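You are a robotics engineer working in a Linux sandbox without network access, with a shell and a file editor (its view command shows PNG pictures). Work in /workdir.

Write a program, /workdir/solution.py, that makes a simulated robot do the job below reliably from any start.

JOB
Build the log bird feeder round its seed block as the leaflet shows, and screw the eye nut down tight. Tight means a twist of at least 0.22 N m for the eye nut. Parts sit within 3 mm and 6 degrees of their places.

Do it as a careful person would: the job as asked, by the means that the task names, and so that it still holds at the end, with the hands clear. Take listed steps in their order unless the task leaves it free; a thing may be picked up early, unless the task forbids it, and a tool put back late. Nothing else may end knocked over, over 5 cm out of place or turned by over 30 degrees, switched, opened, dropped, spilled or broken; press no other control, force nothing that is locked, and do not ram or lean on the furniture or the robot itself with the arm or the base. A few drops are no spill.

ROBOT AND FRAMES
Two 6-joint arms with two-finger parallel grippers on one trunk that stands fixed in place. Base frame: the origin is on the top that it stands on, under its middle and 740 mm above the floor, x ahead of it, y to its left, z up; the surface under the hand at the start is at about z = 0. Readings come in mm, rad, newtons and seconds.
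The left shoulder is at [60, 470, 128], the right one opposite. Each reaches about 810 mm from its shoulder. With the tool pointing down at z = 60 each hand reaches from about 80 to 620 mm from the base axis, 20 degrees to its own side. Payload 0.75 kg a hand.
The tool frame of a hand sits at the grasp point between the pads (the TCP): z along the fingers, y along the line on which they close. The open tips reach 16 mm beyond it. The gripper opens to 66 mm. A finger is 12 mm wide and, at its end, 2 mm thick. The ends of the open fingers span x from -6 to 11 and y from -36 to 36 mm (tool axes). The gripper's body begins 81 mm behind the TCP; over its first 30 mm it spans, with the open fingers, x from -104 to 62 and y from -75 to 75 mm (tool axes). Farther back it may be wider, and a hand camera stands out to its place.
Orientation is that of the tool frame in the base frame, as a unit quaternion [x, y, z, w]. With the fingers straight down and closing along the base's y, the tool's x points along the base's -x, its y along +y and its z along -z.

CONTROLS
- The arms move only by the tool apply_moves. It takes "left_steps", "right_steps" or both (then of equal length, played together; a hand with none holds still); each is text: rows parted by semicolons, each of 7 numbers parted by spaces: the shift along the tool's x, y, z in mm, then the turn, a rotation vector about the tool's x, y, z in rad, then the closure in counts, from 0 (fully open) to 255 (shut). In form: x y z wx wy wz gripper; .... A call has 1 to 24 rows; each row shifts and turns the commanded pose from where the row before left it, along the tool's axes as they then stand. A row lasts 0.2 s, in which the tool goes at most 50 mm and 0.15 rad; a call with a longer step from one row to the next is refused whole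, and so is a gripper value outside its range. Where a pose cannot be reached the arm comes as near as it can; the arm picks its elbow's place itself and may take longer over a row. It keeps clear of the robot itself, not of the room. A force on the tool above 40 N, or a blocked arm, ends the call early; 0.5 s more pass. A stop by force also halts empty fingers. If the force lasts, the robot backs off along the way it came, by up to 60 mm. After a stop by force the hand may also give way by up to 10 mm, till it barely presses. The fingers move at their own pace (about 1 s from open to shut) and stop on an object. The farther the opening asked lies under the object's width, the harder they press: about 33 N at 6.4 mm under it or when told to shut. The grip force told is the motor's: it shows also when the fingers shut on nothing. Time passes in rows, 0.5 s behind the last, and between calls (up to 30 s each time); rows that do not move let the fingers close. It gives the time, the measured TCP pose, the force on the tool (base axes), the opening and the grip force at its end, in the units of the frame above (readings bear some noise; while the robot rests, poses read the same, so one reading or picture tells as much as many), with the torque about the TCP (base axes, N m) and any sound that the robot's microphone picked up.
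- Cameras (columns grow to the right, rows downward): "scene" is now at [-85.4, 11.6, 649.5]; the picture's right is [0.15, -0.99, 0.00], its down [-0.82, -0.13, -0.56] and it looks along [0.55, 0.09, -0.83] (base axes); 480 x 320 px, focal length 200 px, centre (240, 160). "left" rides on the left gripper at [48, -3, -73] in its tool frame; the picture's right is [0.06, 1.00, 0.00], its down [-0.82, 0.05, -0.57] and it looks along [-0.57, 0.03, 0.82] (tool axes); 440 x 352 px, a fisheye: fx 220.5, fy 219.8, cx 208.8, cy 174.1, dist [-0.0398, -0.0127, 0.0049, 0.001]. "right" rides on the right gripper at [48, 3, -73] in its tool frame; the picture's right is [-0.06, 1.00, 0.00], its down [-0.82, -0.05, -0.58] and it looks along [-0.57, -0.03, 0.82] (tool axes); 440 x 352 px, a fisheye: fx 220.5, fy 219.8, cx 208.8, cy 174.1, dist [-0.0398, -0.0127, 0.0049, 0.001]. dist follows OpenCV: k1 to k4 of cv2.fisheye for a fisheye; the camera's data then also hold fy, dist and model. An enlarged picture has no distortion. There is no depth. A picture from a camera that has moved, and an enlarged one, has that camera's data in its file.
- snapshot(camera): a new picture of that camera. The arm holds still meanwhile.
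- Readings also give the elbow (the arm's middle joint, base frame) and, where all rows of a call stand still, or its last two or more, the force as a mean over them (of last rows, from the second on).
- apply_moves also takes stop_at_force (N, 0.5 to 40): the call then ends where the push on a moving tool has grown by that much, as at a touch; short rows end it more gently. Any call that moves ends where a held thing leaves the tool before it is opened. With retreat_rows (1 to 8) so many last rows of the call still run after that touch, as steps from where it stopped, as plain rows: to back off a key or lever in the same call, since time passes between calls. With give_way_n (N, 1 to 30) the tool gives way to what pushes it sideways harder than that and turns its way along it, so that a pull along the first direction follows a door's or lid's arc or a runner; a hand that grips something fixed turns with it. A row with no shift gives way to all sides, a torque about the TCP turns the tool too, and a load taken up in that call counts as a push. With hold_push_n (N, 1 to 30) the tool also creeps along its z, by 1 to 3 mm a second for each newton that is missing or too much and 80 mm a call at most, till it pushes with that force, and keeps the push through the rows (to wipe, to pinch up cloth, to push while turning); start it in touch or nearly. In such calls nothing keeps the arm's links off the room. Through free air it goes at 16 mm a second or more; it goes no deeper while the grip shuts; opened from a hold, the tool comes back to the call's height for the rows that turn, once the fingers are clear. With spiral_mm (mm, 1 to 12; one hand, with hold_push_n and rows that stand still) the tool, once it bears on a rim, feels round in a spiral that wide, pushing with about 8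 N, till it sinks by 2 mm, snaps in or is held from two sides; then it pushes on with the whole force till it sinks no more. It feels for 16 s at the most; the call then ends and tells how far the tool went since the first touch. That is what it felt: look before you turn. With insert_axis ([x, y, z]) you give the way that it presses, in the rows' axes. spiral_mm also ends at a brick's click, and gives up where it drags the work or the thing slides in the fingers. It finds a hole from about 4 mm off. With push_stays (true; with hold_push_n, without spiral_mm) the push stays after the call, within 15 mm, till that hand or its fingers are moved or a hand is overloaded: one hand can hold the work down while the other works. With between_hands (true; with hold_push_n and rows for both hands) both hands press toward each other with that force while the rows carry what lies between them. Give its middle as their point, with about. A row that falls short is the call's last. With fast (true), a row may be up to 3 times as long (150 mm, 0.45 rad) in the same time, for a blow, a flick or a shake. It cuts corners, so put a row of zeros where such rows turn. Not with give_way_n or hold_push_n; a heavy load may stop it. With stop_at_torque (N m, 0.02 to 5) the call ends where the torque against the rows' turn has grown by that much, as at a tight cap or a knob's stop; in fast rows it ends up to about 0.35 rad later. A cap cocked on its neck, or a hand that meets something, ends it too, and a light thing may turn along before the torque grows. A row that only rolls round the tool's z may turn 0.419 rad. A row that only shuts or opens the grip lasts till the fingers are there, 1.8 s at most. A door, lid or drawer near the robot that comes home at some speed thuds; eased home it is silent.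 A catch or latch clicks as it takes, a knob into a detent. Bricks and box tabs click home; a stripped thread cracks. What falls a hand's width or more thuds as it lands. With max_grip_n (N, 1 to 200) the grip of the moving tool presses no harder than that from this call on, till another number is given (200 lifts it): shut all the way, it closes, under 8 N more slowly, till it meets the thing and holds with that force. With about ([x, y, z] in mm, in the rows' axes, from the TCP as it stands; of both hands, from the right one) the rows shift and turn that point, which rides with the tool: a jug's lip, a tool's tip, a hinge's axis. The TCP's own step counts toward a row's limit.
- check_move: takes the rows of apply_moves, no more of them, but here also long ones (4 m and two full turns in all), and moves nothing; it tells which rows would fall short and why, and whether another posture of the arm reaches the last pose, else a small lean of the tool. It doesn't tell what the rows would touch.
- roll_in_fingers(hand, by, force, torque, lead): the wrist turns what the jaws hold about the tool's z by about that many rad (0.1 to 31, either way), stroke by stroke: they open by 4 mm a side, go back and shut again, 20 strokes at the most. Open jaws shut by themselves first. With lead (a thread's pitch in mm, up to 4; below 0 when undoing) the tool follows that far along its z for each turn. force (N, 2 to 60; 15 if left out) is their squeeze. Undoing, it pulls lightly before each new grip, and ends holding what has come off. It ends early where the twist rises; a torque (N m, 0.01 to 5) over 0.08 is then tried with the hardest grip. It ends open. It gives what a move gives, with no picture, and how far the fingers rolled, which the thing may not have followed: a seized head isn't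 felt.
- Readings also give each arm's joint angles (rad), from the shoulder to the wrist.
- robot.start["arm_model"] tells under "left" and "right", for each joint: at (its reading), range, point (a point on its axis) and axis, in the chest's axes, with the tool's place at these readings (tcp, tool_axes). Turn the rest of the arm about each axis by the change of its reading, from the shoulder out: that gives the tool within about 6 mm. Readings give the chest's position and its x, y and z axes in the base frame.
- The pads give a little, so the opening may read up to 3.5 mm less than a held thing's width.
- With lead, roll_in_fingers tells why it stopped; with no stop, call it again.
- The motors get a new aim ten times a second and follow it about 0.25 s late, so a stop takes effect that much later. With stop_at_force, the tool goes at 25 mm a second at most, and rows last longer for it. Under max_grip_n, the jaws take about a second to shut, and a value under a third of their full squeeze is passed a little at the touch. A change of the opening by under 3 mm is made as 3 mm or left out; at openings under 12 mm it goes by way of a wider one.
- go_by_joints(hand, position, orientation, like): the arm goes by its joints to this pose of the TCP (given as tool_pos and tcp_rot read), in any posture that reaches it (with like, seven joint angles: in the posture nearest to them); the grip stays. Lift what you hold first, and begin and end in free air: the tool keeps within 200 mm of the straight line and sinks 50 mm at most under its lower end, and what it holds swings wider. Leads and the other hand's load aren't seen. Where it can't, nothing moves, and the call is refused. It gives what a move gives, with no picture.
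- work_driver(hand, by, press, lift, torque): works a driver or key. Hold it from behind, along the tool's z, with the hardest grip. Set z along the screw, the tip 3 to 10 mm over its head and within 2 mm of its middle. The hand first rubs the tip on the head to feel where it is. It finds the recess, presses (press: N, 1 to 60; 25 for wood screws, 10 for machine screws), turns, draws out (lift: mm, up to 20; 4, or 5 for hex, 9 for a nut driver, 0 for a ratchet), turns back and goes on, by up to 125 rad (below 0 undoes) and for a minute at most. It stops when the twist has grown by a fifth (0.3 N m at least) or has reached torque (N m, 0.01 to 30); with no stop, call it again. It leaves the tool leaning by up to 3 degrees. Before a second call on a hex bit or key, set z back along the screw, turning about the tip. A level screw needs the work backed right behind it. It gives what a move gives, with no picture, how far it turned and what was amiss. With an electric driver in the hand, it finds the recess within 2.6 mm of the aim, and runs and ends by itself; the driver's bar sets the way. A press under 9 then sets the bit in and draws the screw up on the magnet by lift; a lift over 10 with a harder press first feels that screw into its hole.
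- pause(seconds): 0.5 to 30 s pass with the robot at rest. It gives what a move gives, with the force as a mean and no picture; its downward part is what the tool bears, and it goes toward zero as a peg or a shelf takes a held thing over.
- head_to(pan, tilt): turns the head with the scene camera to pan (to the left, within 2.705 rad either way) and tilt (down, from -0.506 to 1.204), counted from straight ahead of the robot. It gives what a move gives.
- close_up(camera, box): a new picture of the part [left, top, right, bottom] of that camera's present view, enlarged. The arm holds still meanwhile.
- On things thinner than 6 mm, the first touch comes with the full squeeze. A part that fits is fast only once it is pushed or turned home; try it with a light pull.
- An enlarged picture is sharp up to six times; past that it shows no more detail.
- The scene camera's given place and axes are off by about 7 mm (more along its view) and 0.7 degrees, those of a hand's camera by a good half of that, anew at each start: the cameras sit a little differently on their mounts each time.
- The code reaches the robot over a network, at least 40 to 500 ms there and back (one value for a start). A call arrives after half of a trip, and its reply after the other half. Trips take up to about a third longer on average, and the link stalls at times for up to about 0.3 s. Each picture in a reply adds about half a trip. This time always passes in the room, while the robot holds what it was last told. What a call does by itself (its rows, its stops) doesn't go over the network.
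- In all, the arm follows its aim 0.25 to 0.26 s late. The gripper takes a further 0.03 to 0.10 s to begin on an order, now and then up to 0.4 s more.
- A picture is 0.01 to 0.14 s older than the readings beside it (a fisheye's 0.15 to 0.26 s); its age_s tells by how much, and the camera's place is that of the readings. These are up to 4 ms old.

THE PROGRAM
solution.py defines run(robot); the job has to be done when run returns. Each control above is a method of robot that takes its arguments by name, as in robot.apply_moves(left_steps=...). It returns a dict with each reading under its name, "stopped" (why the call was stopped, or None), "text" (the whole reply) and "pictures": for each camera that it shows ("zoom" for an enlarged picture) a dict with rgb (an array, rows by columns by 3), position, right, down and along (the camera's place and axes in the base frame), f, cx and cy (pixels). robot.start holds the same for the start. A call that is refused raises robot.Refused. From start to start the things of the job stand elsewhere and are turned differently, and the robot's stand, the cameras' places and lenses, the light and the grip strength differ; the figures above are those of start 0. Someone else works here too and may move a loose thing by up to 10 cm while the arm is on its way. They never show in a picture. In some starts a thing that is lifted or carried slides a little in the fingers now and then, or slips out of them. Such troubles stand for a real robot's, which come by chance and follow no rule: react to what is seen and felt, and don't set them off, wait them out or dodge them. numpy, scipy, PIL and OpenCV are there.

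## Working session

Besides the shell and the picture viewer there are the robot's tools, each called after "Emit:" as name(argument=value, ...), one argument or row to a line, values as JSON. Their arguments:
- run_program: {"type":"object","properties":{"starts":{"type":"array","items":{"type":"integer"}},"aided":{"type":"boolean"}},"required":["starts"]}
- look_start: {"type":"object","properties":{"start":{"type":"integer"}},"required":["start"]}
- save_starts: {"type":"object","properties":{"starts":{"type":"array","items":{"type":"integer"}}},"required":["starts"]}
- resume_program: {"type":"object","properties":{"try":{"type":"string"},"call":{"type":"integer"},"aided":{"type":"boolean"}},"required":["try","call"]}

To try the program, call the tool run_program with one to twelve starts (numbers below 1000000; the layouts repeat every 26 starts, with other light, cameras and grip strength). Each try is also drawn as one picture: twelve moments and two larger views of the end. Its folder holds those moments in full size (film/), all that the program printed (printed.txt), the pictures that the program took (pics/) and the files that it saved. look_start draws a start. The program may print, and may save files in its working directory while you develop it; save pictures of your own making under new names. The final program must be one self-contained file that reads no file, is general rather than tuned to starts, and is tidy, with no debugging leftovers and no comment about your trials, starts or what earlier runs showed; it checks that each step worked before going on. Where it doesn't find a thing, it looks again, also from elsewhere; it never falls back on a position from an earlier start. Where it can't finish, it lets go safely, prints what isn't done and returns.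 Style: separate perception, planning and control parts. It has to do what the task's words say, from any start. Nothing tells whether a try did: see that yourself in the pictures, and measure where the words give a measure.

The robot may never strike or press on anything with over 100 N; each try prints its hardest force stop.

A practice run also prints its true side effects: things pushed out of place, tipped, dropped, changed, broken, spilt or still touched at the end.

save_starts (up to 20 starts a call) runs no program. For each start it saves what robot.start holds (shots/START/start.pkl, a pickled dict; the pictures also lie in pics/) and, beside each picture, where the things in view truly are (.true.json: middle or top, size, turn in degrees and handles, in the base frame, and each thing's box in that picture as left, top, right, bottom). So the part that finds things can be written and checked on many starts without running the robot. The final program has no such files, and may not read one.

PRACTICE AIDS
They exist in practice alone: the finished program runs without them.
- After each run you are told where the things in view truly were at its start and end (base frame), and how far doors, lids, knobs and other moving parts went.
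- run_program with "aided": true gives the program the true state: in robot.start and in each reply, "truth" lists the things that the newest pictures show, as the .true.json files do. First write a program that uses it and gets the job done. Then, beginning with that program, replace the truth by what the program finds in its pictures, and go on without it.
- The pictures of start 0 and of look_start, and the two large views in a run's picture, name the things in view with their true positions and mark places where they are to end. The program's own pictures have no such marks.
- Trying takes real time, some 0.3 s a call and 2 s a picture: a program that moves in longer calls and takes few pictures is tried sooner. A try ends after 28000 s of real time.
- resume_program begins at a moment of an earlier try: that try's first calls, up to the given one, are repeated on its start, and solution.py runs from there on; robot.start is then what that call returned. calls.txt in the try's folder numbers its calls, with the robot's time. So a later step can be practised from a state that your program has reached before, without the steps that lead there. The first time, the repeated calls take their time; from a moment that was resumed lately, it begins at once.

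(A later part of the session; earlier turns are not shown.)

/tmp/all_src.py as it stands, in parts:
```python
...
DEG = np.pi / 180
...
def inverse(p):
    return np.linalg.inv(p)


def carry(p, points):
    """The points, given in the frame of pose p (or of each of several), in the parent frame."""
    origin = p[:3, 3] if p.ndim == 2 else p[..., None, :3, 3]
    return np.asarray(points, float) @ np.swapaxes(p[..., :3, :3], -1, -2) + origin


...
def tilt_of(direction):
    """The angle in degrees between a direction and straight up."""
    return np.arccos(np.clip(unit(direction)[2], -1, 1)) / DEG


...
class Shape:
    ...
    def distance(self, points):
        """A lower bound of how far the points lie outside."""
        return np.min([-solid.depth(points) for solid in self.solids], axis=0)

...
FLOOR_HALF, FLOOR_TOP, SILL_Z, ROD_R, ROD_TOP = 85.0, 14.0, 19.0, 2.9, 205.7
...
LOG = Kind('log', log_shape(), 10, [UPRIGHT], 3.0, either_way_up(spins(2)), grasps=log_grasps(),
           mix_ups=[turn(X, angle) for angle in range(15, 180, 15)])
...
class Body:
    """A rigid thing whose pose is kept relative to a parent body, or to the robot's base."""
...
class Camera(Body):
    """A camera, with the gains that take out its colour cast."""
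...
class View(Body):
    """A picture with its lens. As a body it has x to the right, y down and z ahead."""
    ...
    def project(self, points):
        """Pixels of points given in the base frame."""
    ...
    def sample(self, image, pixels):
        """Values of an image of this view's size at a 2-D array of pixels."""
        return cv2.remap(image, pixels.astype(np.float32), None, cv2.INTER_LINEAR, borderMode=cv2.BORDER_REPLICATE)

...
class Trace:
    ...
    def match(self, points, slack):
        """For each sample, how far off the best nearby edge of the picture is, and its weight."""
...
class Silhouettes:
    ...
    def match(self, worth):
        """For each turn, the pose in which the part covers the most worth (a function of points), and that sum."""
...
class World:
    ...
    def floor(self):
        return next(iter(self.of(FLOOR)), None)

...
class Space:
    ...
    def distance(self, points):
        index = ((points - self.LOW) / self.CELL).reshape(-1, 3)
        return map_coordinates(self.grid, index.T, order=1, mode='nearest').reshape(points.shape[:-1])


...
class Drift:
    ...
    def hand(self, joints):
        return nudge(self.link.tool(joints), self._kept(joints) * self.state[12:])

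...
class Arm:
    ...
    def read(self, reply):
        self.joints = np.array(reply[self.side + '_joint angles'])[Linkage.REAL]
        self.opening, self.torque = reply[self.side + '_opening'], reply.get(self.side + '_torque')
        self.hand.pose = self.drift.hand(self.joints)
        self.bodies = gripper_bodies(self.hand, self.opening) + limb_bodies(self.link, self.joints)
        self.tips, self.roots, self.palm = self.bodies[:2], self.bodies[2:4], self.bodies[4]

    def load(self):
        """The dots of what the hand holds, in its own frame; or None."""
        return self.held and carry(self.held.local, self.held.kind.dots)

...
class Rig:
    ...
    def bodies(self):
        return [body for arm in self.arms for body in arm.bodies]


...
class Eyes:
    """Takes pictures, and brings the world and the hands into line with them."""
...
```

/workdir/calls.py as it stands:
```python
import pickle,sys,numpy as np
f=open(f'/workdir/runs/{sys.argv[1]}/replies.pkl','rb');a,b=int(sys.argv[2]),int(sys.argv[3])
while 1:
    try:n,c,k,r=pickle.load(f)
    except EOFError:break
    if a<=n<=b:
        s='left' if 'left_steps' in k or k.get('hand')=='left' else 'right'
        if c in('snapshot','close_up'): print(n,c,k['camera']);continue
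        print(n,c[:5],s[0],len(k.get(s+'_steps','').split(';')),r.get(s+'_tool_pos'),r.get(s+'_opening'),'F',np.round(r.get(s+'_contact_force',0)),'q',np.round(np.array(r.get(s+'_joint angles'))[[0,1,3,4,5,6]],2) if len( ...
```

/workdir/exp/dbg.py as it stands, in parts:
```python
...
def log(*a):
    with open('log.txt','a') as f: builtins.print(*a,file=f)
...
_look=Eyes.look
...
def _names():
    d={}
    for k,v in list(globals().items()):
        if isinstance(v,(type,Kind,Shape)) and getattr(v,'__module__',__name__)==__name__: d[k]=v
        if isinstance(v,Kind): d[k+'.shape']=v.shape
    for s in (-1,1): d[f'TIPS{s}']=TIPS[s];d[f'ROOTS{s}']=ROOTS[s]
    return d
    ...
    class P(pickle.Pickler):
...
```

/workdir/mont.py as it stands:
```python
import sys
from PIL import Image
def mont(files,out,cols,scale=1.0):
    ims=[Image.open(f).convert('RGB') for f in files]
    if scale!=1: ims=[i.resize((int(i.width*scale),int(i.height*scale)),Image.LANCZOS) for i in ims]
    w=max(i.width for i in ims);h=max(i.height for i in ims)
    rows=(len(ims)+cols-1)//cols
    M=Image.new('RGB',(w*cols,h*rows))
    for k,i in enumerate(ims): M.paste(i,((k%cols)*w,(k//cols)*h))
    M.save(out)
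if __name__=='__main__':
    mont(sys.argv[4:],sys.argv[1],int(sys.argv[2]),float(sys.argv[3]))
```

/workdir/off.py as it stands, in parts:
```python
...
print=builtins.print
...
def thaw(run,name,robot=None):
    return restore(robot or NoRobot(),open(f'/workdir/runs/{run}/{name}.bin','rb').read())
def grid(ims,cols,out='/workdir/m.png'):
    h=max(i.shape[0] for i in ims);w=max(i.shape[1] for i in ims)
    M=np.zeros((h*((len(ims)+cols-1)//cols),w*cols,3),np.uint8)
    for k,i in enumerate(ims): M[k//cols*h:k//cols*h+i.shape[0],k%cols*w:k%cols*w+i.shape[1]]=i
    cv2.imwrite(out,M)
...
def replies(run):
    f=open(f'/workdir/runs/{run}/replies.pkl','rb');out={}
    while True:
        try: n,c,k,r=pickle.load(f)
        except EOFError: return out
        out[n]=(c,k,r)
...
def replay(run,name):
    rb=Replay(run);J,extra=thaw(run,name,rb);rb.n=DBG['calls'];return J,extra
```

```bash
cd /workdir && cat off.py | head -80; cat t58.py; cd runs/046_start125; ls L098* L097*; cd ../..; python3 mont.py /tmp/m.png 2 1.0 runs/046_start125/L098_0.jpg runs/046_start128/L086_0.jpg runs/046_start128/L069_0.jpg runs/046_start128/L071_0.jpg
```

```text
"""offline loader with the debug layer: from off import *"""
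import glob,os,json,sys
_src=''.join(open(f).read() for f in sorted(glob.glob('/workdir/'+os.environ.get('SRC','src')+'/*.py')))+'\n'+open('/workdir/exp/dbg.py').read()
open('/tmp/all_src.py','w').write(_src)
os.makedirs('/tmp/off',exist_ok=True);os.chdir('/tmp/off')
exec(compile(_src,'/tmp/all_src.py','exec'))
import builtins
print=builtins.print
def log(*a):
    if not QUIET: builtins.print(*a)
QUIET=os.environ.get("QUIET")
class NoRobot:
    class Refused(Exception): pass
def thaw(run,name,robot=None):
    return restore(robot or NoRobot(),open(f'/workdir/runs/{run}/{name}.bin','rb').read())
def grid(ims,cols,out='/workdir/m.png'):
    h=max(i.shape[0] for i in ims);w=max(i.shape[1] for i in ims)
    M=np.zeros((h*((len(ims)+cols-1)//cols),w*cols,3),np.uint8)
    for k,i in enumerate(ims): M[k//cols*h:k//cols*h+i.shape[0],k%cols*w:k%cols*w+i.shape[1]]=i
    cv2.imwrite(out,M)
def load_pic(path):
    d=json.load(open(path.replace('.png','.json')))
    d={k:(np.array(v) if isinstance(v,list) else v) for k,v in d.items()}
    d['rgb']=cv2.imread(path)[:,:,::-1].copy()
    return d
def replies(run):
    f=open(f'/workdir/runs/{run}/replies.pkl','rb');out={}
    while True:
        try: n,c,k,r=pickle.load(f)
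        except EOFError: return out
        out[n]=(c,k,r)
class Replay(NoRobot):
    """serves the recorded replies after call n"""
    def __init__(s,run,n=0):
        s.run,s.n,s.R=run,n,replies(run)
        pics=sorted((int(os.path.basename(p).split('_')[0]),p) for p in glob.glob(f'/workdir/runs/{run}/pics/*.png'))
        calls=[n for n,(c,k,r) in s.R.items() if c in('snapshot','close_up')]
        s.P=dict(zip(calls,[p for n,p in pics if n]))
    def __getattr__(s,name):
        if name.startswith('_'): raise AttributeError(name)
        def f(**k):
            s.n+=1;c,kk,r=s.R[s.n];assert c==name,(s.n,c,name)
            r=dict(r);r['pictures']={p.split('_')[-1][:-4]:load_pic(p) for p in [s.P.get(s.n)] if p}
            return r
        return f
def replay(run,name):
    rb=Replay(run);J,extra=thaw(run,name,rb);rb.n=DBG['calls'];return J,extra
import os;os.environ['QUIET']='1'
from off import *
run=sys.argv[1];R=replies(run);a,b=int(sys.argv[2]),int(sys.argv[3]);side=sys.argv[4]
cp=max(int(os.path.basename(p)[3:-4]) for p in glob.glob(f'/workdir/runs/{run}/cp_*.bin') if int(os.path.basename(p)[3:-4])<a)
J,_=thaw(run,'cp_%d'%cp);arm=J.rig.arms[side=='right'];aim=arm.aim
np.set_printoptions(precision=2)
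print(arm.drift.state[:12],arm.play.state.T)
for n in range(cp+1,b+1):
    c,k,r=R[n]
    if c=='go_by_joints' and k['hand']==side: aim=pose(k['position'],Rotation.from_quat(k['orientation']).as_matrix())
    for row in k.get(side+'_steps','').split(';') if side+'_steps' in k else ():
        v=np.array(row.split(),float);aim=aim@pose(v[:3],rotation(v[3:6]))
        if n>=a and len(sys.argv)>5: print('     ',aim[:3,3],*arm.plain.postures(aim))
    if n>=a and side+'_steps' in k:
        print(n,aim[:3,3],*arm.plain.postures(aim),'read',r[side+'_tool_pos'],np.array(r[side+'_joint angles'])[Linkage.REAL]);print('   ',[l for l in r['text'].split('\n') if not l.startswith(('left','right','t:','chest','head p','truth'))])
L097_0.jpg
L098_0.jpg
```

View /tmp/m.png

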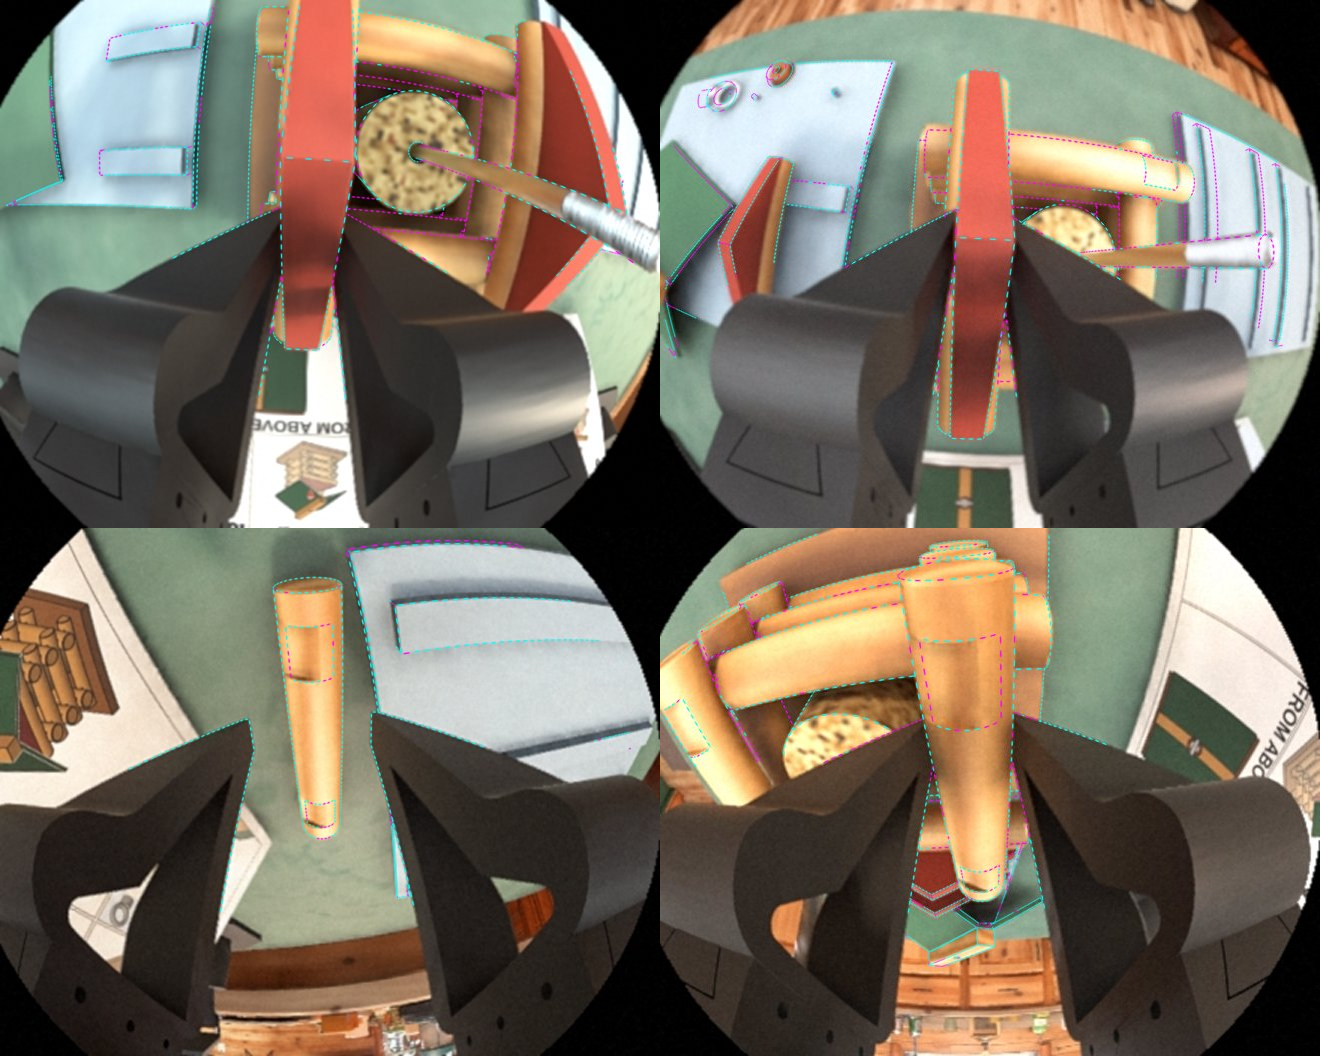

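```bash
cd /workdir && cat > t63.py <<'EOF'
import os;os.environ['QUIET']='1'
from off import *
run,n=sys.argv[1],int(sys.argv[2])
J,(arm,t,k)=thaw(run,'look_%03d'%n)
tip=carry(J.world.floor.pose,[ROD_TOP*Z,(ROD_TOP-30)*Z])
print('rod tip in tool frame',carry(inverse(arm.hand.pose),tip),'held z',(inverse(J.world.floor.pose)@arm.held.pose)[:3,3])
print('gap',[b.shape.distance(carry(inverse(b.pose),tip)).round(1) for b in arm.bodies[:5]])
EOF
python3 t63.py 046_start125 99; python3 calls.py 046_start125 522 536 | cut -c1-120; cat src/c_vision.py | sed -n 100,400p
```

```text
rod tip in tool frame [[ 39.6  44.3 -49.3]
 [ 33.   44.5 -20. ]] held z [  0.5  44.7 123. ]
gap [array([56. , 53.3]), array([20.3, 19.5]), array([55.7, 53.5]), array([ 9.1, 19.3]), array([27.7, 54. ])]
522 snapshot left
523 apply l 6 [412.2, 56.8, 144.2] 11.2 F [ 12. -18.   2.] q   
524 apply l 2 [411.8, 57.5, 142.0] 11.2 F [ 10. -15.   8.] q   
525 apply l 2 [411.5, 58.1, 150.1] 11.2 F [-8. 11. -6.] q   
526 apply l 3 [411.7, 56.5, 151.1] 11.2 F [-12.  16.  -5.] q   
527 snapshot left
528 apply l 3 [412.5, 57.2, 148.3] 11.2 F [ 15. -20.   3.] q   
529 apply l 2 [411.5, 57.3, 152.2] 11.2 F [ 13. -19.   2.] q   
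530 apply l 2 [412.5, 57.8, 151.2] 11.2 F [-4.  5.  0.] q   
531 snapshot left
532 apply l 5 [412.5, 57.6, 142.5] 11.2 F [ 12. -16.   1.] q   
533 apply l 2 [411.9, 58.4, 142.0] 11.2 F [ 11. -15.   7.] q   
534 apply l 2 [411.3, 59.8, 148.8] 11.2 F [-6.  9. -6.] q   
535 apply l 4 [414.9, 58.0, 152.1] 11.2 F [-11.  16.  -6.] q   
536 snapshot left
        self.gains = np.ones(3)

    def balance(self, picture):
        """Set the gains so that the green mat in this picture gets its usual colour."""
        view = View(picture, self)
        pixels = view.project(np.mgrid[250:700:15, -650:650:15, 0:1].reshape(3, -1).T)
        colours = view.sample(view.smooth, pixels[view.shows(pixels)][None])[0] + 6
        greenish = colours[colours[:, 1] > colours[:, ::2].max(axis=1)]
        if len(greenish) > 50:
            red, blue, green = COLOURS[MAT][0]
            self.gains = np.exp([red + green, green, blue + green]) / np.median(greenish, axis=0)


class View(Body):
    """A picture with its lens. As a body it has x to the right, y down and z ahead."""

    def __init__(self, picture, camera):
        super().__init__(np.eye(4), parent=camera)
        self.rgb = picture['rgb'].astype(np.float32)
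        self.size = np.array(self.rgb.shape[1::-1])
        self.focal = np.array([picture['f'], picture.get('fy', picture['f'])])
        self.centre = np.array([picture['cx'], picture['cy']]) - 0.5
        self.distortion = picture.get('dist')
        self.smooth = cv2.GaussianBlur(self.rgb, (0, 0), 0.7)
        balanced = np.clip((self.smooth + 6) * camera.gains - 6, 0, 255).astype(np.int32)
        self.colour = (balanced // 4) @ (4096, 64, 1)
        glare = (balanced[..., 1] > 222) & (balanced[..., 0] > balanced[..., 2] + 10)
        self.colour[glare | (self.smooth[..., :2].min(axis=2) > 250)] = -1

    def _radius(self, angle):
        return angle * np.polyval([*self.distortion[::-1], 1], angle ** 2)

    def project(self, points):
        """Pixels of points given in the base frame."""
        local = carry(inverse(self.pose), points)
        if self.distortion is None:
            return self.centre + self.focal * local[..., :2] / np.maximum(local[..., 2:], 1e-3)
        off = np.maximum(np.linalg.norm(local[..., :2], axis=-1, keepdims=True), 1e-9)
        angle = np.minimum(np.arctan2(off, local[..., 2:]), 1.5)
        return self.centre + self.focal * local[..., :2] / off * self._radius(angle)

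    def rays(self, pixels):
        """Unit directions, in the base frame, in which these pixels look."""
        flat = (np.asarray(pixels, float) - self.centre) / self.focal
        depth = np.ones_like(flat[..., :1])
        if self.distortion is not None:
            radius = np.maximum(np.linalg.norm(flat, axis=-1, keepdims=True), 1e-9)
            table = np.linspace(0, 1.5, 300)
            angle = np.interp(radius, self._radius(table), table)
            flat, depth = flat / radius * np.sin(angle), np.cos(angle)
        return unit(np.concatenate([flat, depth], axis=-1) @ self.pose[:3, :3].T)

    def on_level(self, pixels, height):
        """Where the rays of these pixels meet a level plane."""
        rays = self.rays(pixels)
        return self.position + rays * (height - self.position[2]) / np.minimum(rays[..., 2:], -1e-3)

    def shows(self, pixels, border=3):
        inside = np.all((pixels >= border) & (pixels <= self.size - 1 - border), axis=-1)
        if self.distortion is not None:
            inside &= np.linalg.norm((pixels - self.centre) / self.focal, axis=-1) < 0.97
        return inside

    def sample(self, image, pixels):
        """Values of an image of this view's size at a 2-D array of pixels."""
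        return cv2.remap(image, pixels.astype(np.float32), None, cv2.INTER_LINEAR, borderMode=cv2.BORDER_REPLICATE)

    def likeness(self, pixels, materials):
        """How much the pixels look like these materials, from 0 to 1."""
        at = np.clip(pixels + 0.5, 0, self.size - 1).astype(int)
        return LIKENESS[self.colour[at[..., 1], at[..., 0]], materials]


def first_hit(bodies, eye, rays):
    """The multiple of each ray at which it first meets one of the bodies, and the material."""
    nearest, material = np.full(len(rays), np.inf), np.full(len(rays), ANY)
    for body in bodies:
        into = inverse(body.pose)
        reach, stuff = body.shape.entry(carry(into, eye), rays @ into[:3, :3].T)
        closer = reach < nearest
        nearest[closer], material[closer] = reach[closer], stuff[closer]
    return nearest, material


class Trace:
    """The edges of some bodies that a view should show, and what it shows across them."""

    STEP = 0.5
    SIDE = 2.0

    def __init__(self, view, bodies, blockers, thin=1):
        self.view, self.bodies = view, bodies
        eye = view.position
        owner, local, points, tangents, lengths, rims, materials, outward = ([] for _ in range(8))
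        for k, body in enumerate(bodies):
            where, shape = body.pose, body.shape
            index, rim = shape.outline(carry(inverse(where), eye))
            owner.append(np.full(len(index), k))
            local.append(shape.points[index])
            points.append(carry(where, shape.points[index]))
            tangents.append(shape.tangents[index] @ where[:3, :3].T)
            outward.append((shape.normals[0][index] + shape.normals[1][index]) @ where[:3, :3].T)
            lengths.append(shape.lengths[index])
            materials.append(shape.materials[index])
            rims.append(rim)
        owner, local, points, tangents, lengths, rims, materials, outward = (
            np.concatenate(a) for a in (owner, local, points, tangents, lengths, rims, materials, outward))
        pixels = view.project(points)
        along = (view.project(points + 0.1 * tangents) - pixels) * 10
        across = unit(along[:, ::-1] * (1, -1))
        across *= np.where(np.sum(across * (view.project(points + 0.1 * outward) - pixels), axis=1) < 0, -1, 1)[:, None]
        span = np.linalg.norm(along, axis=1) * lengths
        keep = np.flatnonzero(view.shows(pixels) & (span > 0.2))[::thin]
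        keep = keep[self._unhidden(blockers, points[keep] + 0.15 * outward[keep] - eye, owner[keep])]
        self.owner, self.local, self.rim, self.materials = owner[keep], local[keep], rims[keep], materials[keep]
        self.pixels, self.across, self.span = pixels[keep], across[keep], np.minimum(span[keep], 8.0) * thin
        sides = view.rays(self.pixels + self.SIDE * np.array([-1, 1])[:, None, None] * self.across).reshape(-1, 3)
        self.inside, self.outside = first_hit(blockers, eye, sides)[1].reshape(2, -1)
        self.inside = np.where(self.rim, self.materials, self.inside)

    def _unhidden(self, blockers, rays, owner):
        """Which of these rays reach their ends. A body that has sunk a little into another still shows."""
        clear = np.ones(len(rays), bool)
        for body in blockers:
            depth = (1 - first_hit([body], self.view.position, rays)[0]) * np.linalg.norm(rays, axis=1)
            clear &= depth < np.array([0.8 if body is each else 2.5 for each in self.bodies])[owner]
        return clear

    def colour_fit(self, pixels, side):
        """How well the colours on both sides suit edges at these pixels (... x samples x 2)."""
        inner = self.view.likeness(pixels - side * self.across, self.inside)
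        beyond = pixels + side * self.across
        outer = self.view.likeness(beyond, self.outside)
        other = 1 - self.view.likeness(beyond, self.inside)
        return inner * np.where(self.inside == self.outside, outer, np.maximum(outer, 0.8 * other) * (0.6 + 0.4 * other))

    def score(self, moves, side=2.0):
        """How well the colours suit the outline after each of these motions of the bodies."""
        use = (self.inside != self.outside) * self.span
        moved = np.einsum('mij,nj->mni', moves[:, :3, :3], self.points()) + moves[:, None, :3, 3]
        pixels = self.view.project(moved)
        return np.where(self.view.shows(pixels), self.colour_fit(pixels, side), 0.3) @ use / max(use.sum(), 1)

    def scan(self, reach):
        """Read the picture across each sample, so many pixels to both sides."""
        self.offsets = np.arange(-reach - 1, reach + 1.01, self.STEP)
        line = self.pixels + self.offsets[:, None, None] * self.across
        self.suits = 0.1 + 0.9 * np.minimum(self.colour_fit(line, self.SIDE).T / 0.4, 1)
        self.strength = self._edge_strength(line.transpose(1, 0, 2))
        return self

    def _edge_strength(self, line):
        """How sharply the colour changes at each offset across each edge sample."""
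        along = (self.across[:, ::-1] * (1, -1) * np.maximum(self.span, 2.5)[:, None])[:, None]
        colour = np.mean([self.view.sample(self.view.smooth, line + t * along) for t in (-0.4, -0.13, 0.13, 0.4)], axis=0)
        change = np.gradient(colour, self.STEP, axis=1)
        grey = change.mean(axis=2, keepdims=True)
        level = np.sqrt(colour.mean(axis=(1, 2)) + 10)[:, None]
        return np.sqrt(grey[..., 0] ** 2 + 2 * np.sum((change - grey) ** 2, axis=2)) / level

    def points(self):
        points = np.empty_like(self.local)
        for k, body in enumerate(self.bodies):
            points[self.owner == k] = carry(body.pose, self.local[self.owner == k])
        return points

    def match(self, points, slack):
        """For each sample, how far off the best nearby edge of the picture is, and its weight."""
        now = np.sum((self.view.project(points) - self.pixels) * self.across, axis=1)
        left, mid, right = self.strength[:, :-2], self.strength[:, 1:-1], self.strength[:, 2:]
        peak = (mid > left) & (mid >= right)
        place = self.offsets[1:-1] + self.STEP * np.where(peak, (right - left) / (2 * (2 * mid - left - right) + 1e-9), 0)
        error = place - now[:, None]
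        merit = (peak * self.suits[:, 1:-1] * mid ** 2 / (mid ** 2 + 0.3 ** 2) * np.minimum(mid, 3) ** 0.3
                 * np.exp(-0.5 * (error / slack) ** 2))
        best = np.arange(len(points)), merit.argmax(axis=1)
        return error[best], np.minimum(merit[best], 1)

    def gradients(self, points):
        """How far each sample moves across its edge, in pixels per mm along the base axes."""
        pixels = self.view.project(points)
        return np.column_stack([np.sum((self.view.project(points + 0.01 * axis) - pixels) * self.across, axis=1)
                                for axis in np.eye(3)]) * 100


class Fit:
    """Moves the free bodies (things, hands, cameras) until the shapes lie on the pictures' edges.

    sights: rows of a view, the bodies to trace in it and those that may hide them;
    free maps each free body to the information of the belief that it is where it now is.
    """

    EDGE_NOISE = 2.0

    def __init__(self, sights, free):
        self.sights, self.free = sights, free
        self.belief = {body: body.local for body in free}
        self.traces, self.covariance = [], None

    def run(self, slacks):
        for slack in slacks:
            traces = [Trace(view, bodies, list(dict.fromkeys([*bodies, *blockers])))
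                      for view, bodies, blockers in self.sights if bodies]
            self.traces = [trace.scan(2.5 * slack) for trace in traces if len(trace.local)]
            for tighter in (1.0, 1.0, 0.8, 0.6):
                self._step(slack * tighter)
        return self

    def _step(self, slack):
        size = 6 * len(self.free)
        normal, gradient = np.zeros((size, size)), np.zeros(size)
        for k, (body, weight) in enumerate(self.free.items()):
            part = slice(6 * k, 6 * k + 6)
            believed = self.belief[body] if body.parent is None else body.parent.pose @ self.belief[body]
            normal[part, part] += weight
            gradient[part] += weight @ offset(believed, body.pose)
        for trace in self.traces:
            points = trace.points()
            error, merit = trace.match(points, slack)
            slope = trace.gradients(points)
            jacobian = np.zeros((len(points), size))
            for k, body in enumerate(self.free):
                sign = np.array([b.rides_on(body) for b in trace.bodies], float)[trace.owner] - trace.view.rides_on(body)
                jacobian[:, 6 * k:6 * k + 6] = sign[:, None] * np.hstack([slope, np.cross(points - body.position, slope)])
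            weight = merit * trace.span / 4 / (self.EDGE_NOISE * max(1, slack / 2)) ** 2
            normal += jacobian.T @ (jacobian * weight[:, None])
            gradient += jacobian.T @ (weight * error)
        self.covariance = np.linalg.inv(normal)
        steps = (self.covariance @ gradient).reshape(-1, 6)
        for body, step in zip(self.free, steps):
            body.pose = nudge(body.pose, step)

    def support(self, *bodies, creases=False):
        """The share of these bodies' outline that lies on edges, and its visible length in pixels."""
        good = total = 0.0
        for trace in self.traces:
            mine = np.array([body in bodies for body in trace.bodies])[trace.owner] & (trace.rim | creases)
            merit = trace.match(trace.points(), 1.2)[1]
            good += np.sum((merit * trace.span)[mine])
            total += np.sum(trace.span[mine])
        return good / max(total, 1), total

    def covariance_of(self, body):
        k = 6 * list(self.free).index(body)
        return self.covariance[k:k + 6, k:k + 6]

    def undo(self, bodies):
        for body in bodies:
            body.local = self.belief[body]


def weighed(support, least=70.0):
    """The share of an outline that lies on edges, made less where under so many pixels of it are in sight."""
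    share, length = support
    return share * min(length / least, 1)


def swing_into_place(views, mover, pivot, bodies, blockers, degrees):
    """Turn the mover, which carries the cameras, about a pivot until the colours suit the bodies best."""
    look = views[0].pose[:3, :3]
    for step, side in ((degrees / 5, 3.0), (degrees / 15, 2.0)):
        turns = np.array(list(itertools.product(range(-5, 6), range(-5, 6), (-3, 0, 3)))) * step * DEG @ look.T
        moves = np.array([shift(*pivot) @ pose(axes=rotation(t)) @ shift(*-pivot) for t in turns])
        traces = [Trace(view, bodies, blockers, thin=3) for view in views]
        score = sum(trace.score(moves, side) * trace.span.sum() for trace in traces)
        mover.pose = inverse(moves[np.argmax(score)]) @ mover.pose


def best_slide(view, bodies, blockers, frame, reach, degrees):
    """Where the colours suit some bodies best, as the first one slides and turns in a frame's x-y plane.

    Returns that pose of the first body, and by how much it suits better than the present one.
    """
    mover, start = bodies[0], bodies[0].pose
    steps = np.linspace(-reach, reach, 2 * min(int(reach / 3), 16) + 1)
    moves = np.array([shift(*frame[:3, :2] @ step) for step in itertools.product(steps, steps)])
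    angles = np.linspace(-degrees, degrees, 2 * int(degrees / 6) + 1)
    turned = [frame @ turn(Z, angle) @ inverse(frame) @ start for angle in angles]
    scores = []
    for where in turned:
        mover.pose = where
        scores.append(Trace(view, bodies, blockers, thin=3).score(moves, 4.0))
    mover.pose = start
    k, m = np.unravel_index(np.argmax(scores), np.shape(scores))
    return moves[m] @ turned[k], scores[k][m] - scores[len(angles) // 2][len(moves) // 2]


def best_fit(sights, part, starts, belief, slacks=(4.0, 2.0, 1.2)):
    """Fit a part from each of these poses, and leave it where most of its edges are found; a tie goes to the first."""
    options = []
    for start in starts:
        part.pose = start
        fit = Fit([(view, [part], blockers) for view, _, blockers in sights], {part: belief}).run(slacks)
        share, length = fit.support(part, creases=True)
        options.append(((share - 0.25 + 0.02 * (not options)) * length, part.pose, fit.support(part)))
    _, part.pose, support = max(options, key=lambda option: option[0])
    return support
```

```bash
cd /workdir && python3 t58.py 046_start125 521 535 left | cut -c1-220; python3 - <<'EOF'
import os;os.environ['QUIET']='1'
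from off import *
R=replies('046_start125')
for n in (532,533,534): print(R[n][1],R[n][2]['text'][:100])
EOF
```

```text
[-0.   -0.    0.01  0.02  0.01 -0.1   9.89 -1.63 -1.62 -0.01 -0.01  0.  ] [[ 0.   -0.01 -0.   -0.01  0.    0.01]
 [ 0.    0.01  0.01  0.    0.    0.  ]]
521 [413.48  56.52 159.54] [ 0.94  0.58  0.97 -0.2   1.45 -2.07] 561.6255957069463 read [412.0, 57.3, 151.5] [ 0.94  0.59  0.98 -0.2   1.45 -2.06]
    []
523 [411.82  58.42 161.35] [ 0.94  0.55  1.02 -0.2   1.41 -2.06] 555.8412654308892 read [412.2, 56.8, 144.2] [ 0.94  0.59  1.   -0.2   1.42 -2.06]
    []
524 [410.66  59.79 151.35] [ 0.94  0.54  1.06 -0.2   1.38 -2.05] 550.1926228791439 read [411.8, 57.5, 142.0] [ 0.94  0.57  1.04 -0.2   1.38 -2.06]
    []
525 [411.82  58.42 161.35] [ 0.94  0.55  1.02 -0.2   1.41 -2.06] 555.8412654308892 read [411.5, 58.1, 150.1] [ 0.94  0.57  1.02 -0.2   1.41 -2.06]
    []
526 [412.64  56.08 159.21] [ 0.94  0.58  0.97 -0.2   1.45 -2.07] 560.8437332269475 read [411.7, 56.5, 151.1] [ 0.94  0.59  0.98 -0.19  1.45 -2.07]
    []
528 [412.03  59.85 169.13] [ 0.94  0.53  1.02 -0.21  1.41 -2.07] 555.6912510445195 read [412.5, 57.2, 148.3] [ 0.94  0.58  1.01 -0.2   1.42 -2.07]
    []
529 [411.02  59.03 172.59] [ 0.94  0.53  1.01 -0.2   1.42 -2.07] 556.6599122839344 read [411.5, 57.3, 152.2] [ 0.94  0.57  1.01 -0.19  1.42 -2.07]
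    []
530 [413.47  57.86 159.16] [ 0.94  0.56  1.   -0.21  1.42 -2.07] 557.5899883175001 read [412.5, 57.8, 151.2] [ 0.94  0.58  1.   -0.2   1.42 -2.07]
    []
532 [411.58  59.7  161.04] [ 0.94  0.53  1.05 -0.2   1.39 -2.06] 552.2211207509939 read [412.5, 57.6, 142.5] [ 0.94  0.57  1.04 -0.2   1.39 -2.06]
    []
533 [410.42  61.08 151.04] [ 0.94  0.53  1.09 -0.21  1.35 -2.05] 546.5626304220416 read [411.9, 58.4, 142.0] [ 0.94  0.55  1.07 -0.2   1.35 -2.05]
    []
534 [411.58  59.7  161.04] [ 0.94  0.53  1.05 -0.2   1.39 -2.06] 552.2211207509939 read [411.3, 59.8, 148.8] [ 0.94  0.55  1.05 -0.2   1.38 -2.06]
    []
535 [416.46  58.38 158.67] [ 0.93  0.57  0.99 -0.2   1.42 -2.07] 558.7268158367399 read [414.9, 58.0, 152.1] [ 0.93  0.58  0.99 -0.2   1.43 -2.07]
    []
{'left_steps': '-0.85374 -1.50743 -1.33927 -0.00406 0.00089 0.00092 255;0.93525 -0.28079 -4.97283 -0.01291 0.00711 -0.00755 255;-0.89844 -0.16548 3.04737 -0.00001 -0.00041 0.00211 255;-0.32070 -0.09122 0.95015 -0.00093 0.00032 -0.00280 255;0.00000 0.00000 0.00000 -0.00000 -0.00000 -0.00000 255'} t: 895.0
left_tool_pos: [412.5, 57.6, 142.5]
left_tcp_rot: [0.991, 0.061, 0.122, 0.007]
left_contact
{'left_steps': '-1.76151 -1.02856 4.65286 -0.00000 -0.00000 -0.00000 255;-1.76151 -1.02856 4.65286 -0.00000 -0.00000 -0.00000 255'} t: 895.9
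left_tool_pos: [411.9, 58.4, 142.0]
left_tcp_rot: [0.99, 0.062, 0.127, 0.015]
left_contact_
{'left_steps': '1.76151 1.02856 -4.65286 -0.00000 -0.00000 -0.00000 255;1.76151 1.02856 -4.65286 -0.00000 -0.00000 -0.00000 255'} t: 896.9
left_tool_pos: [411.3, 59.8, 148.8]
left_tcp_rot: [0.99, 0.063, 0.126, 0.011]
left_contact_
```

```bash
cd /workdir && cat > t64.py <<'EOF'
"""logs taken off the table: my roll against the true tilt"""
import re,sys,glob
for f in sorted(glob.glob('/workdir/runs/04[1-9]_start*/log.txt')):
    L=open(f).read().split('\n')
    for i,l in enumerate(L):
        if l.startswith('take log'):
            z=float(re.search(r'\[([^\]]*)\]',l).group(1).split()[2])
            rows=[]
            for m in L[i+1:i+30]:
                if m.startswith(('CP','take')): break
                t=re.search(r'^\s+L(\d+).*tilt (\d+)/(\d+)',m)
                if t: rows.append((t.group(1),int(t.group(2)),int(t.group(3))))
            if rows and (z<20 or max(abs(min(a,180-a)-min(b,180-b)) for _,a,b in rows)>9): print(f.split('/')[3],'z',z,' '.join('L%s:%d/%d'%r for r in rows[:7]))
EOF
python3 t64.py; grep -n -A4 "^explore log" runs/046_start128/log.txt | sed 's/  */ /g; s/\[ /[/g; s/\. / /g; s/-0 /0 /g' | cut -c1-250
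```

```text
041_start63 z 10.2 L68:42/41 L69:76/75 L70:75/75 L71:179/179 L72:180/179 L73:180/180 L74:179/180
042_start101 z 12.3 L73:31/32
042_start101 z 10.6 L78:3/32 L79:3/32
042_start101 z 12.6 L84:20/20 L85:21/20 L86:1/1 L87:1/1 L88:1/2 L89:1/0
042_start101 z 26.2 L90:27/0 L91:2/28 L92:1/28 L93:0/28 L94:1/28 L95:0/29 L96:1/28
042_start85 z 10.8 L25:3/0 L26:2/6 L27:2/5 L28:1/2 L29:1/1 L30:0/1 L31:0/1
042_start89 z 10.7 L61:44/41 L62:78/78 L63:78/78 L64:78/78 L65:179/179 L66:179/180 L67:180/180
044_start101 z 11.0 L74:2/0 L75:56/55 L76:56/55 L77:179/175 L78:179/176 L79:179/177 L80:180/178
044_start110 z 11.5 L68:174/0 L69:178/0 L70:100/80 L71:100/80 L72:100/80 L73:1/179 L74:1/179
045_start114 z 26.1 L19:5/0 L20:5/0 L21:102/61
045_start114 z 25.9 L39:1/0 L40:0/0 L41:30/3 L42:1/24 L43:0/24 L44:0/24 L45:0/24
045_start114 z 30.9 L50:2/16 L51:3/16 L52:71/75 L53:81/75 L54:80/75
045_start119 z 10.3 L25:1/0 L26:1/0 L27:2/1 L28:0/1 L29:0/1 L30:0/0
045_start124 z 20.7 L46:4/0 L47:3/56 L48:3/56
045_start124 z 25.8 L74:33/0
046_start128 z 10.0 L69:4/32 L70:0/27 L71:1/26 L72:0/26 L73:1/26 L74:0/26 L75:1/26
046_start129 z 11.4 L37:8/10 L38:1/2 L39:1/3 L40:0/2 L41:1/0
046_start150 z 26.4 L65:19/0 L66:15/10 L67:15/11 L68:15/12 L69:1/20 L70:1/20 L71:1/0
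046_start150 z 15.2 L200:145/0
28:explore log [302.1 -181.9 10.9] right [335.6 -181.5 90.3 0 14.8 180 ]
29- L15 c84 r share 0.89/3456 0.93/867 hand [-2 2.7 -0.3 0.1 -0.7 0.4] tgt [-0.6 0.7 -0.9 -0.8 -3.1 1.2] fl [0.3 0.3 -0.1] Terr [-0.1 -1.6 -1.4] yaw 1 tilt 3/32 slide 0.00 BEST [-0.1 0.1 -0.2 -0.3 -1 0.1] 0.94
30- -> [(array([301.5, -181.2, 10 , 79.3, 0.9, -3 ]), np.True_)]
31-take log cost 3.1 right [532.4 -336 26.2 89.3 0.1 -1.8] [533.1 -366.6 33.7 84.2 -31.5 -170.4] w 22.0
32- L16 c89 r share 0.85/2399 hand [-2.1 -3.7 -2 -0.1 -0.3 -0.4] fl [0 0 0.] 
```

```bash
cd /workdir && cat t60.py | head -50; cat src/a_geometry.py | sed -n 100,271p
```

```text
"""replay looks at held / laid logs and gables; print along-axis error. t60.py OUT"""
import os;os.environ['QUIET']='1'
from off import *
import re,off
num=lambda s:np.array(re.findall(r'-?\d+\.?\d*',s),float)
todo=[];rs=np.random.default_rng(0)
for f in sorted(glob.glob('/workdir/runs/04[245]_*/log.txt')):
    run=f.split('/')[3];kind=None;held=False
    if run in('045_start114','045_start124'): continue
    for l in open(f):
        if l.startswith('take'): kind=l.split()[1];held=False
        if l.startswith('  grip'): held=True
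        if l.startswith('check'): kind=l.split()[1];held=True
        m=re.match(r'  L(\d+) .*Terr \[(.*?)\]',l)
        if m and held and kind in('log','gable') and (np.abs(num(m[2])[:2]).max()>3.3 or rs.uniform()<0.12): todo.append((run,int(m[1])))
out={};print(len(todo))
for run,n in todo[int(sys.argv[2])::int(sys.argv[3])]:
    try: J,(arm,target,k)=replay(run,'look_%03d'%n)
    except Exception: continue
    p=target or arm.held
    if p is None or p.parent is None: continue
    try: r=off._look(J.eyes,arm,target,**k)
    except Trouble as e: r=None
    except Exception as e: print(run,n,repr(e));continue
    t=true_of(p)
    if 'Terr' in t: out[run,n]=(p.kind.name,'held' if p.parent is not J.world.floor else 'laid',r,p.pose[:3,:3].T@num(t.split('[')[1].split(']')[0]))
pickle.dump(out,open(sys.argv[1],'wb'))
def heading(direction):
    return np.arctan2(direction[1], direction[0]) / DEG


def wrapped(degrees, period=360.0):
    return (degrees + period / 2) % period - period / 2


class Solid:
    """A convex piece of one material: the hull of some corner points."""

    def __init__(self, corners, material):
        hull = ConvexHull(corners)
        self.material = material
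        self.corners = hull.points[hull.vertices]
        self.triangles = hull.points[hull.simplices]
        self.triangle_normals = hull.equations[:, :3]
        _, first = np.unique(np.round(hull.equations, 4) + 0.0, axis=0, return_index=True)
        self.planes = hull.equations[first]
        self.low, self.high = hull.min_bound, hull.max_bound
        self.edges = []
        for a, others in enumerate(hull.neighbors):
            for k, b in enumerate(others):
                normals = hull.equations[[a, b], :3]
                if a < b and normals[0] @ normals[1] < 0.9999:
                    self.edges.append((*hull.points[np.delete(hull.simplices[a], k)], *normals))

    def depth(self, points):
        """How far the points lie inside (negative outside)."""
        return -(points @ self.planes[:, :3].T + self.planes[:, 3]).max(axis=1)

    def entry(self, eye, rays):
        """For each ray from the eye, the multiple of it at which it enters (inf: it misses)."""
        gap = -(self.planes[:, :3] @ eye + self.planes[:, 3])
        rate = rays @ self.planes[:, :3].T
        rate[np.abs(rate) < 1e-9] = 1e-9
        reach = gap / rate
        enter = np.where(rate < 0, reach, 0).max(axis=1)
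        leave = np.where(rate > 0, reach, np.inf).min(axis=1)
        return np.where(enter < leave, enter, np.inf)


class Shape:
    """A union of solids, sampled for its visible edges and for its skin."""

    def __init__(self, solids, marks=(), step=3.0, creases=True):
        self.solids = solids
        self.corners = np.vstack([s.corners for s in solids])
        self.low, self.high = self.corners.min(axis=0), self.corners.max(axis=0)
        self._sample_edges(marks, step)
        self._sample_skin(step)
        self.sharp &= creases

    def _covered(self, points, own):
        inside = np.zeros(len(points), bool)
        for solid in self.solids:
            if solid is not own:
                inside |= solid.depth(points) > 0
        return inside

    def _sample_edges(self, marks, step):
        """Each sample: point, tangent, the two face normals, its length and its material."""
        blocks = []
        for solid in [*self.solids, None]:
            rows = []
            for a, b, n1, n2 in (solid.edges if solid else marks):
                length = np.linalg.norm(b - a)
                count = max(1, int(round(length / step)))
                for t in (np.arange(count) + 0.5) / count:
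                    rows.append([*(a + t * (b - a)), *unit(b - a), *n1, *n2, length / count,
                                 solid.material if solid else ANY])
            if rows:
                rows = np.array(rows)
                point, n1, n2 = rows[:, 0:3], rows[:, 6:9], rows[:, 9:12]
                if solid:
                    rows = rows[~self._covered(point + 0.3 * n1 - 0.1 * n2, solid)
                                & ~self._covered(point + 0.3 * n2 - 0.1 * n1, solid)]
                blocks.append(rows)
        rows = np.vstack(blocks)
        self.points, self.tangents = rows[:, 0:3], rows[:, 3:6]
        self.normals = rows[:, 6:9], rows[:, 9:12]
        self.lengths, self.materials = rows[:, 12], rows[:, 13].astype(int)
        self.sharp = (np.sum(rows[:, 6:9] * rows[:, 9:12], axis=1) < 0.8) | (self.materials == ANY)

    def _sample_skin(self, step):
        random = np.random.default_rng(0)
        blocks = []
        for solid in self.solids:
            a, b, c = solid.triangles.transpose(1, 0, 2)
            area = np.linalg.norm(np.cross(b - a, c - a), axis=1) / 2
            pick = random.choice(len(area), int(4 * area.sum() / step ** 2) + 8, p=area / area.sum())
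            points = np.einsum('nk,nkj->nj', random.dirichlet([1, 1, 1], len(pick)), solid.triangles[pick])
            normals = solid.triangle_normals[pick]
            rows = np.column_stack([points, normals, np.full(len(pick), solid.material)])
            blocks.append(rows[~self._covered(points + 0.3 * normals, solid)])
        rows = np.vstack(blocks)
        rows = rows[np.sort(np.unique(np.floor(rows[:, :3] / step), axis=0, return_index=True)[1])]
        rows = random.permutation(rows)
        self.skin, self.skin_normals, self.skin_materials = rows[:, :3], rows[:, 3:6], rows[:, 6].astype(int)

    def distance(self, points):
        """A lower bound of how far the points lie outside."""
        return np.min([-solid.depth(points) for solid in self.solids], axis=0)

    def dots(self, spacing):
        """Points about so far apart that cover the surface, its edges included."""
        points = np.vstack([self.corners, self.points[self.sharp], self.skin])
        tree, open_ = cKDTree(points), np.ones(len(points), bool)
        chosen = []
        for k in range(len(points)):
            if open_[k]:
                chosen.append(k)
                open_[tree.query_ball_point(points[k], 0.8 * spacing)] = False
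        return points[chosen]

    def outline(self, eye):
        """Indices of the edge samples that face the eye, and which of them are silhouette."""
        toward = eye - self.points
        front = [np.sum(toward * n, axis=1) > 0 for n in self.normals]
        rim = front[0] != front[1]
        index = np.flatnonzero(rim | (self.sharp & front[0]))
        return index, rim[index]

    def entry(self, eye, rays):
        """The multiple of each ray at which it first meets the shape, and the material there."""
        nearest = np.full(len(rays), np.inf)
        material = np.full(len(rays), ANY)
        safe = np.where(np.abs(rays) < 1e-9, 1e-9, rays)

        def through_box(box, among):
            a, b = (box.low - eye) / safe[among], (box.high - eye) / safe[among]
            leave = np.maximum(a, b).min(axis=1)
            return among[(np.minimum(a, b).max(axis=1) <= leave) & (leave > 0)]

        near = through_box(self, np.arange(len(rays)))
        for solid in self.solids if len(near) else ():
            index = through_box(solid, near)
            if len(index):
                reach = solid.entry(eye, rays[index])
                closer = reach < nearest[index]
                nearest[index[closer]], material[index[closer]] = reach[closer], solid.material
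        return nearest, material


class Backdrop(Shape):
    """A shape that hides nothing: it counts as lying behind all else."""

    def entry(self, eye, rays):
        reach, material = super().entry(eye, rays)
        return 2 * reach, material


def block(low, high):
    return np.array(list(itertools.product(*zip(low, high))), float)


def circle(radius, count=32):
    angle = (np.arange(count) + 0.5) * 2 * np.pi / count
    return radius * np.column_stack([np.cos(angle), np.sin(angle)])


def extrude(section, axis, start, end):
    """Corners of a prism: a 2-D section in the other two axes, drawn along one axis."""
    return np.vstack([np.insert(np.asarray(section, float), axis, at, axis=1) for at in (start, end)])


def rim_marks(radius, height, facing):
    """The rim of a round hole in a level face, as edges."""
    ring = np.insert(circle(radius, 20), 2, height, axis=1)
    return [(a, b, facing * Z, facing * Z) for a, b in zip(ring, np.roll(ring, 1, axis=0))]
```

```bash
cd /workdir && cat > t65.py <<'EOF'
"""dataset for the roll of logs: pickles of picture, view pose, log pose, blockers' masks"""
import os;os.environ['QUIET']='1'
from off import *
import re,off
todo=[];rs=np.random.default_rng(0)
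for f in sorted(glob.glob('/workdir/runs/04[2456]_*/log.txt')):
    run=f.split('/')[3];kind=None
    for l in open(f):
        if l.startswith(('take','explore')): kind=l.split()[1]
        if l.startswith('    judged'): kind=None
        m=re.match(r'  L(\d+) .*Terr .*tilt (\d+)/(\d+)',l)
        if m and kind=='log':
            a,b=int(m[2]),int(m[3]);odd=abs(min(a,180-a)-min(b,180-b))>6 or 8<min(b,180-b)<50
            if odd or rs.uniform()<0.1: todo.append((run,int(m[1]),b))
print(len(todo));out=[]
for run,n,tt in todo[int(sys.argv[1])::2]:
    try: J,(arm,target,k)=replay(run,'look_%03d'%n)
    except Exception as e: continue
    p=target or arm.held
    if p is None or p.kind is not LOG or p.parent is J.world.floor: continue
    views=[];old=Eyes._sight
    def sight(s,v): views.append(v);return old(s,v)
    Eyes._sight=sight
    try: off._look(J.eyes,arm,target,**k)
    except Exception as e: pass
    Eyes._sight=old
    V=[dict(rgb=v.rgb.astype(np.uint8),pose=v.pose,focal=v.focal,centre=v.centre,dist=v.distortion,
            blockers=[(b.pose,next(k for k,x in off._names().items() if x is b.shape)) for b in J.eyes.blockers(v) if b is not p and b is not J.world.table]) for v in views]
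    out.append(dict(run=run,n=n,tilt=tt,pose=p.pose,held=p.parent is not None,views=V))
pickle.dump(out,open('/tmp/roll%s.pkl'%sys.argv[1],'wb'))
EOF
(python3 t65.py 0 & python3 t65.py 1; wait) 2>&1 | tail -5; ls -la /tmp/roll*.pkl
```

```text
287
287
-rw-r--r-- 1 agent agent 72747733 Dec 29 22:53 /tmp/roll0.pkl
-rw-r--r-- 1 agent agent 70184580 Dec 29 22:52 /tmp/roll1.pkl
```

```bash
cd /workdir && cat > rollset.py <<'EOF'
import os;os.environ['QUIET']='1'
from off import *
import off
N=off._names()
D=sorted(pickle.load(open('/tmp/roll0.pkl','rb'))+pickle.load(open('/tmp/roll1.pkl','rb')),key=lambda d:(d['run'],d['n']))
def mkview(v):
    V=View(dict(rgb=v['rgb'],f=v['focal'][0],fy=v['focal'][1],cx=v['centre'][0]+.5,cy=v['centre'][1]+.5,dist=v['dist']),Camera(v['pose']))
    return V,[Body(p,N[k]) for p,k in v['blockers']]
EOF
cat > t66.py <<'EOF'
from rollset import *
ims=[]
want=[('042_start101',78),('042_start101',91),('045_start114',42),('045_start124',47),('046_start128',15),('046_start128',69),('046_start128',71),('046_start150',69),('042_start101',90),('045_start124',74)]
S=[d for d in D if (d['run'],d['n']) in want]+D[::28]
for d in S[:20]:
    V,B=mkview(d['views'][-1]);P=d['pose']
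    eye=carry(inverse(P),V.position);a0=np.arctan2(eye[1],eye[2])
    x,a=np.meshgrid(np.linspace(-70,70,420),a0+np.arcsin(np.linspace(-.98,.98,70)))
    pts=np.stack([x,11*np.sin(a),11*np.cos(a)],-1)
    im=V.sample(V.rgb,V.project(carry(P,pts.reshape(-1,3))).reshape(70,420,2)).astype(np.uint8)[:,:,::-1].copy()
    im=cv2.resize(im,None,fx=1.5,fy=1.5)
    cv2.putText(im,'%s L%d me %.0f true %d view %.0f'%(d['run'][1:],d['n'],tilt_of(P[:3,2]),d['tilt'],a0/DEG),(150,12),0,0.4,(255,0,0));ims.append(im)
grid(ims,2,'/tmp/m.png')
EOF
python3 t66.py
```

```text
(no output)
```

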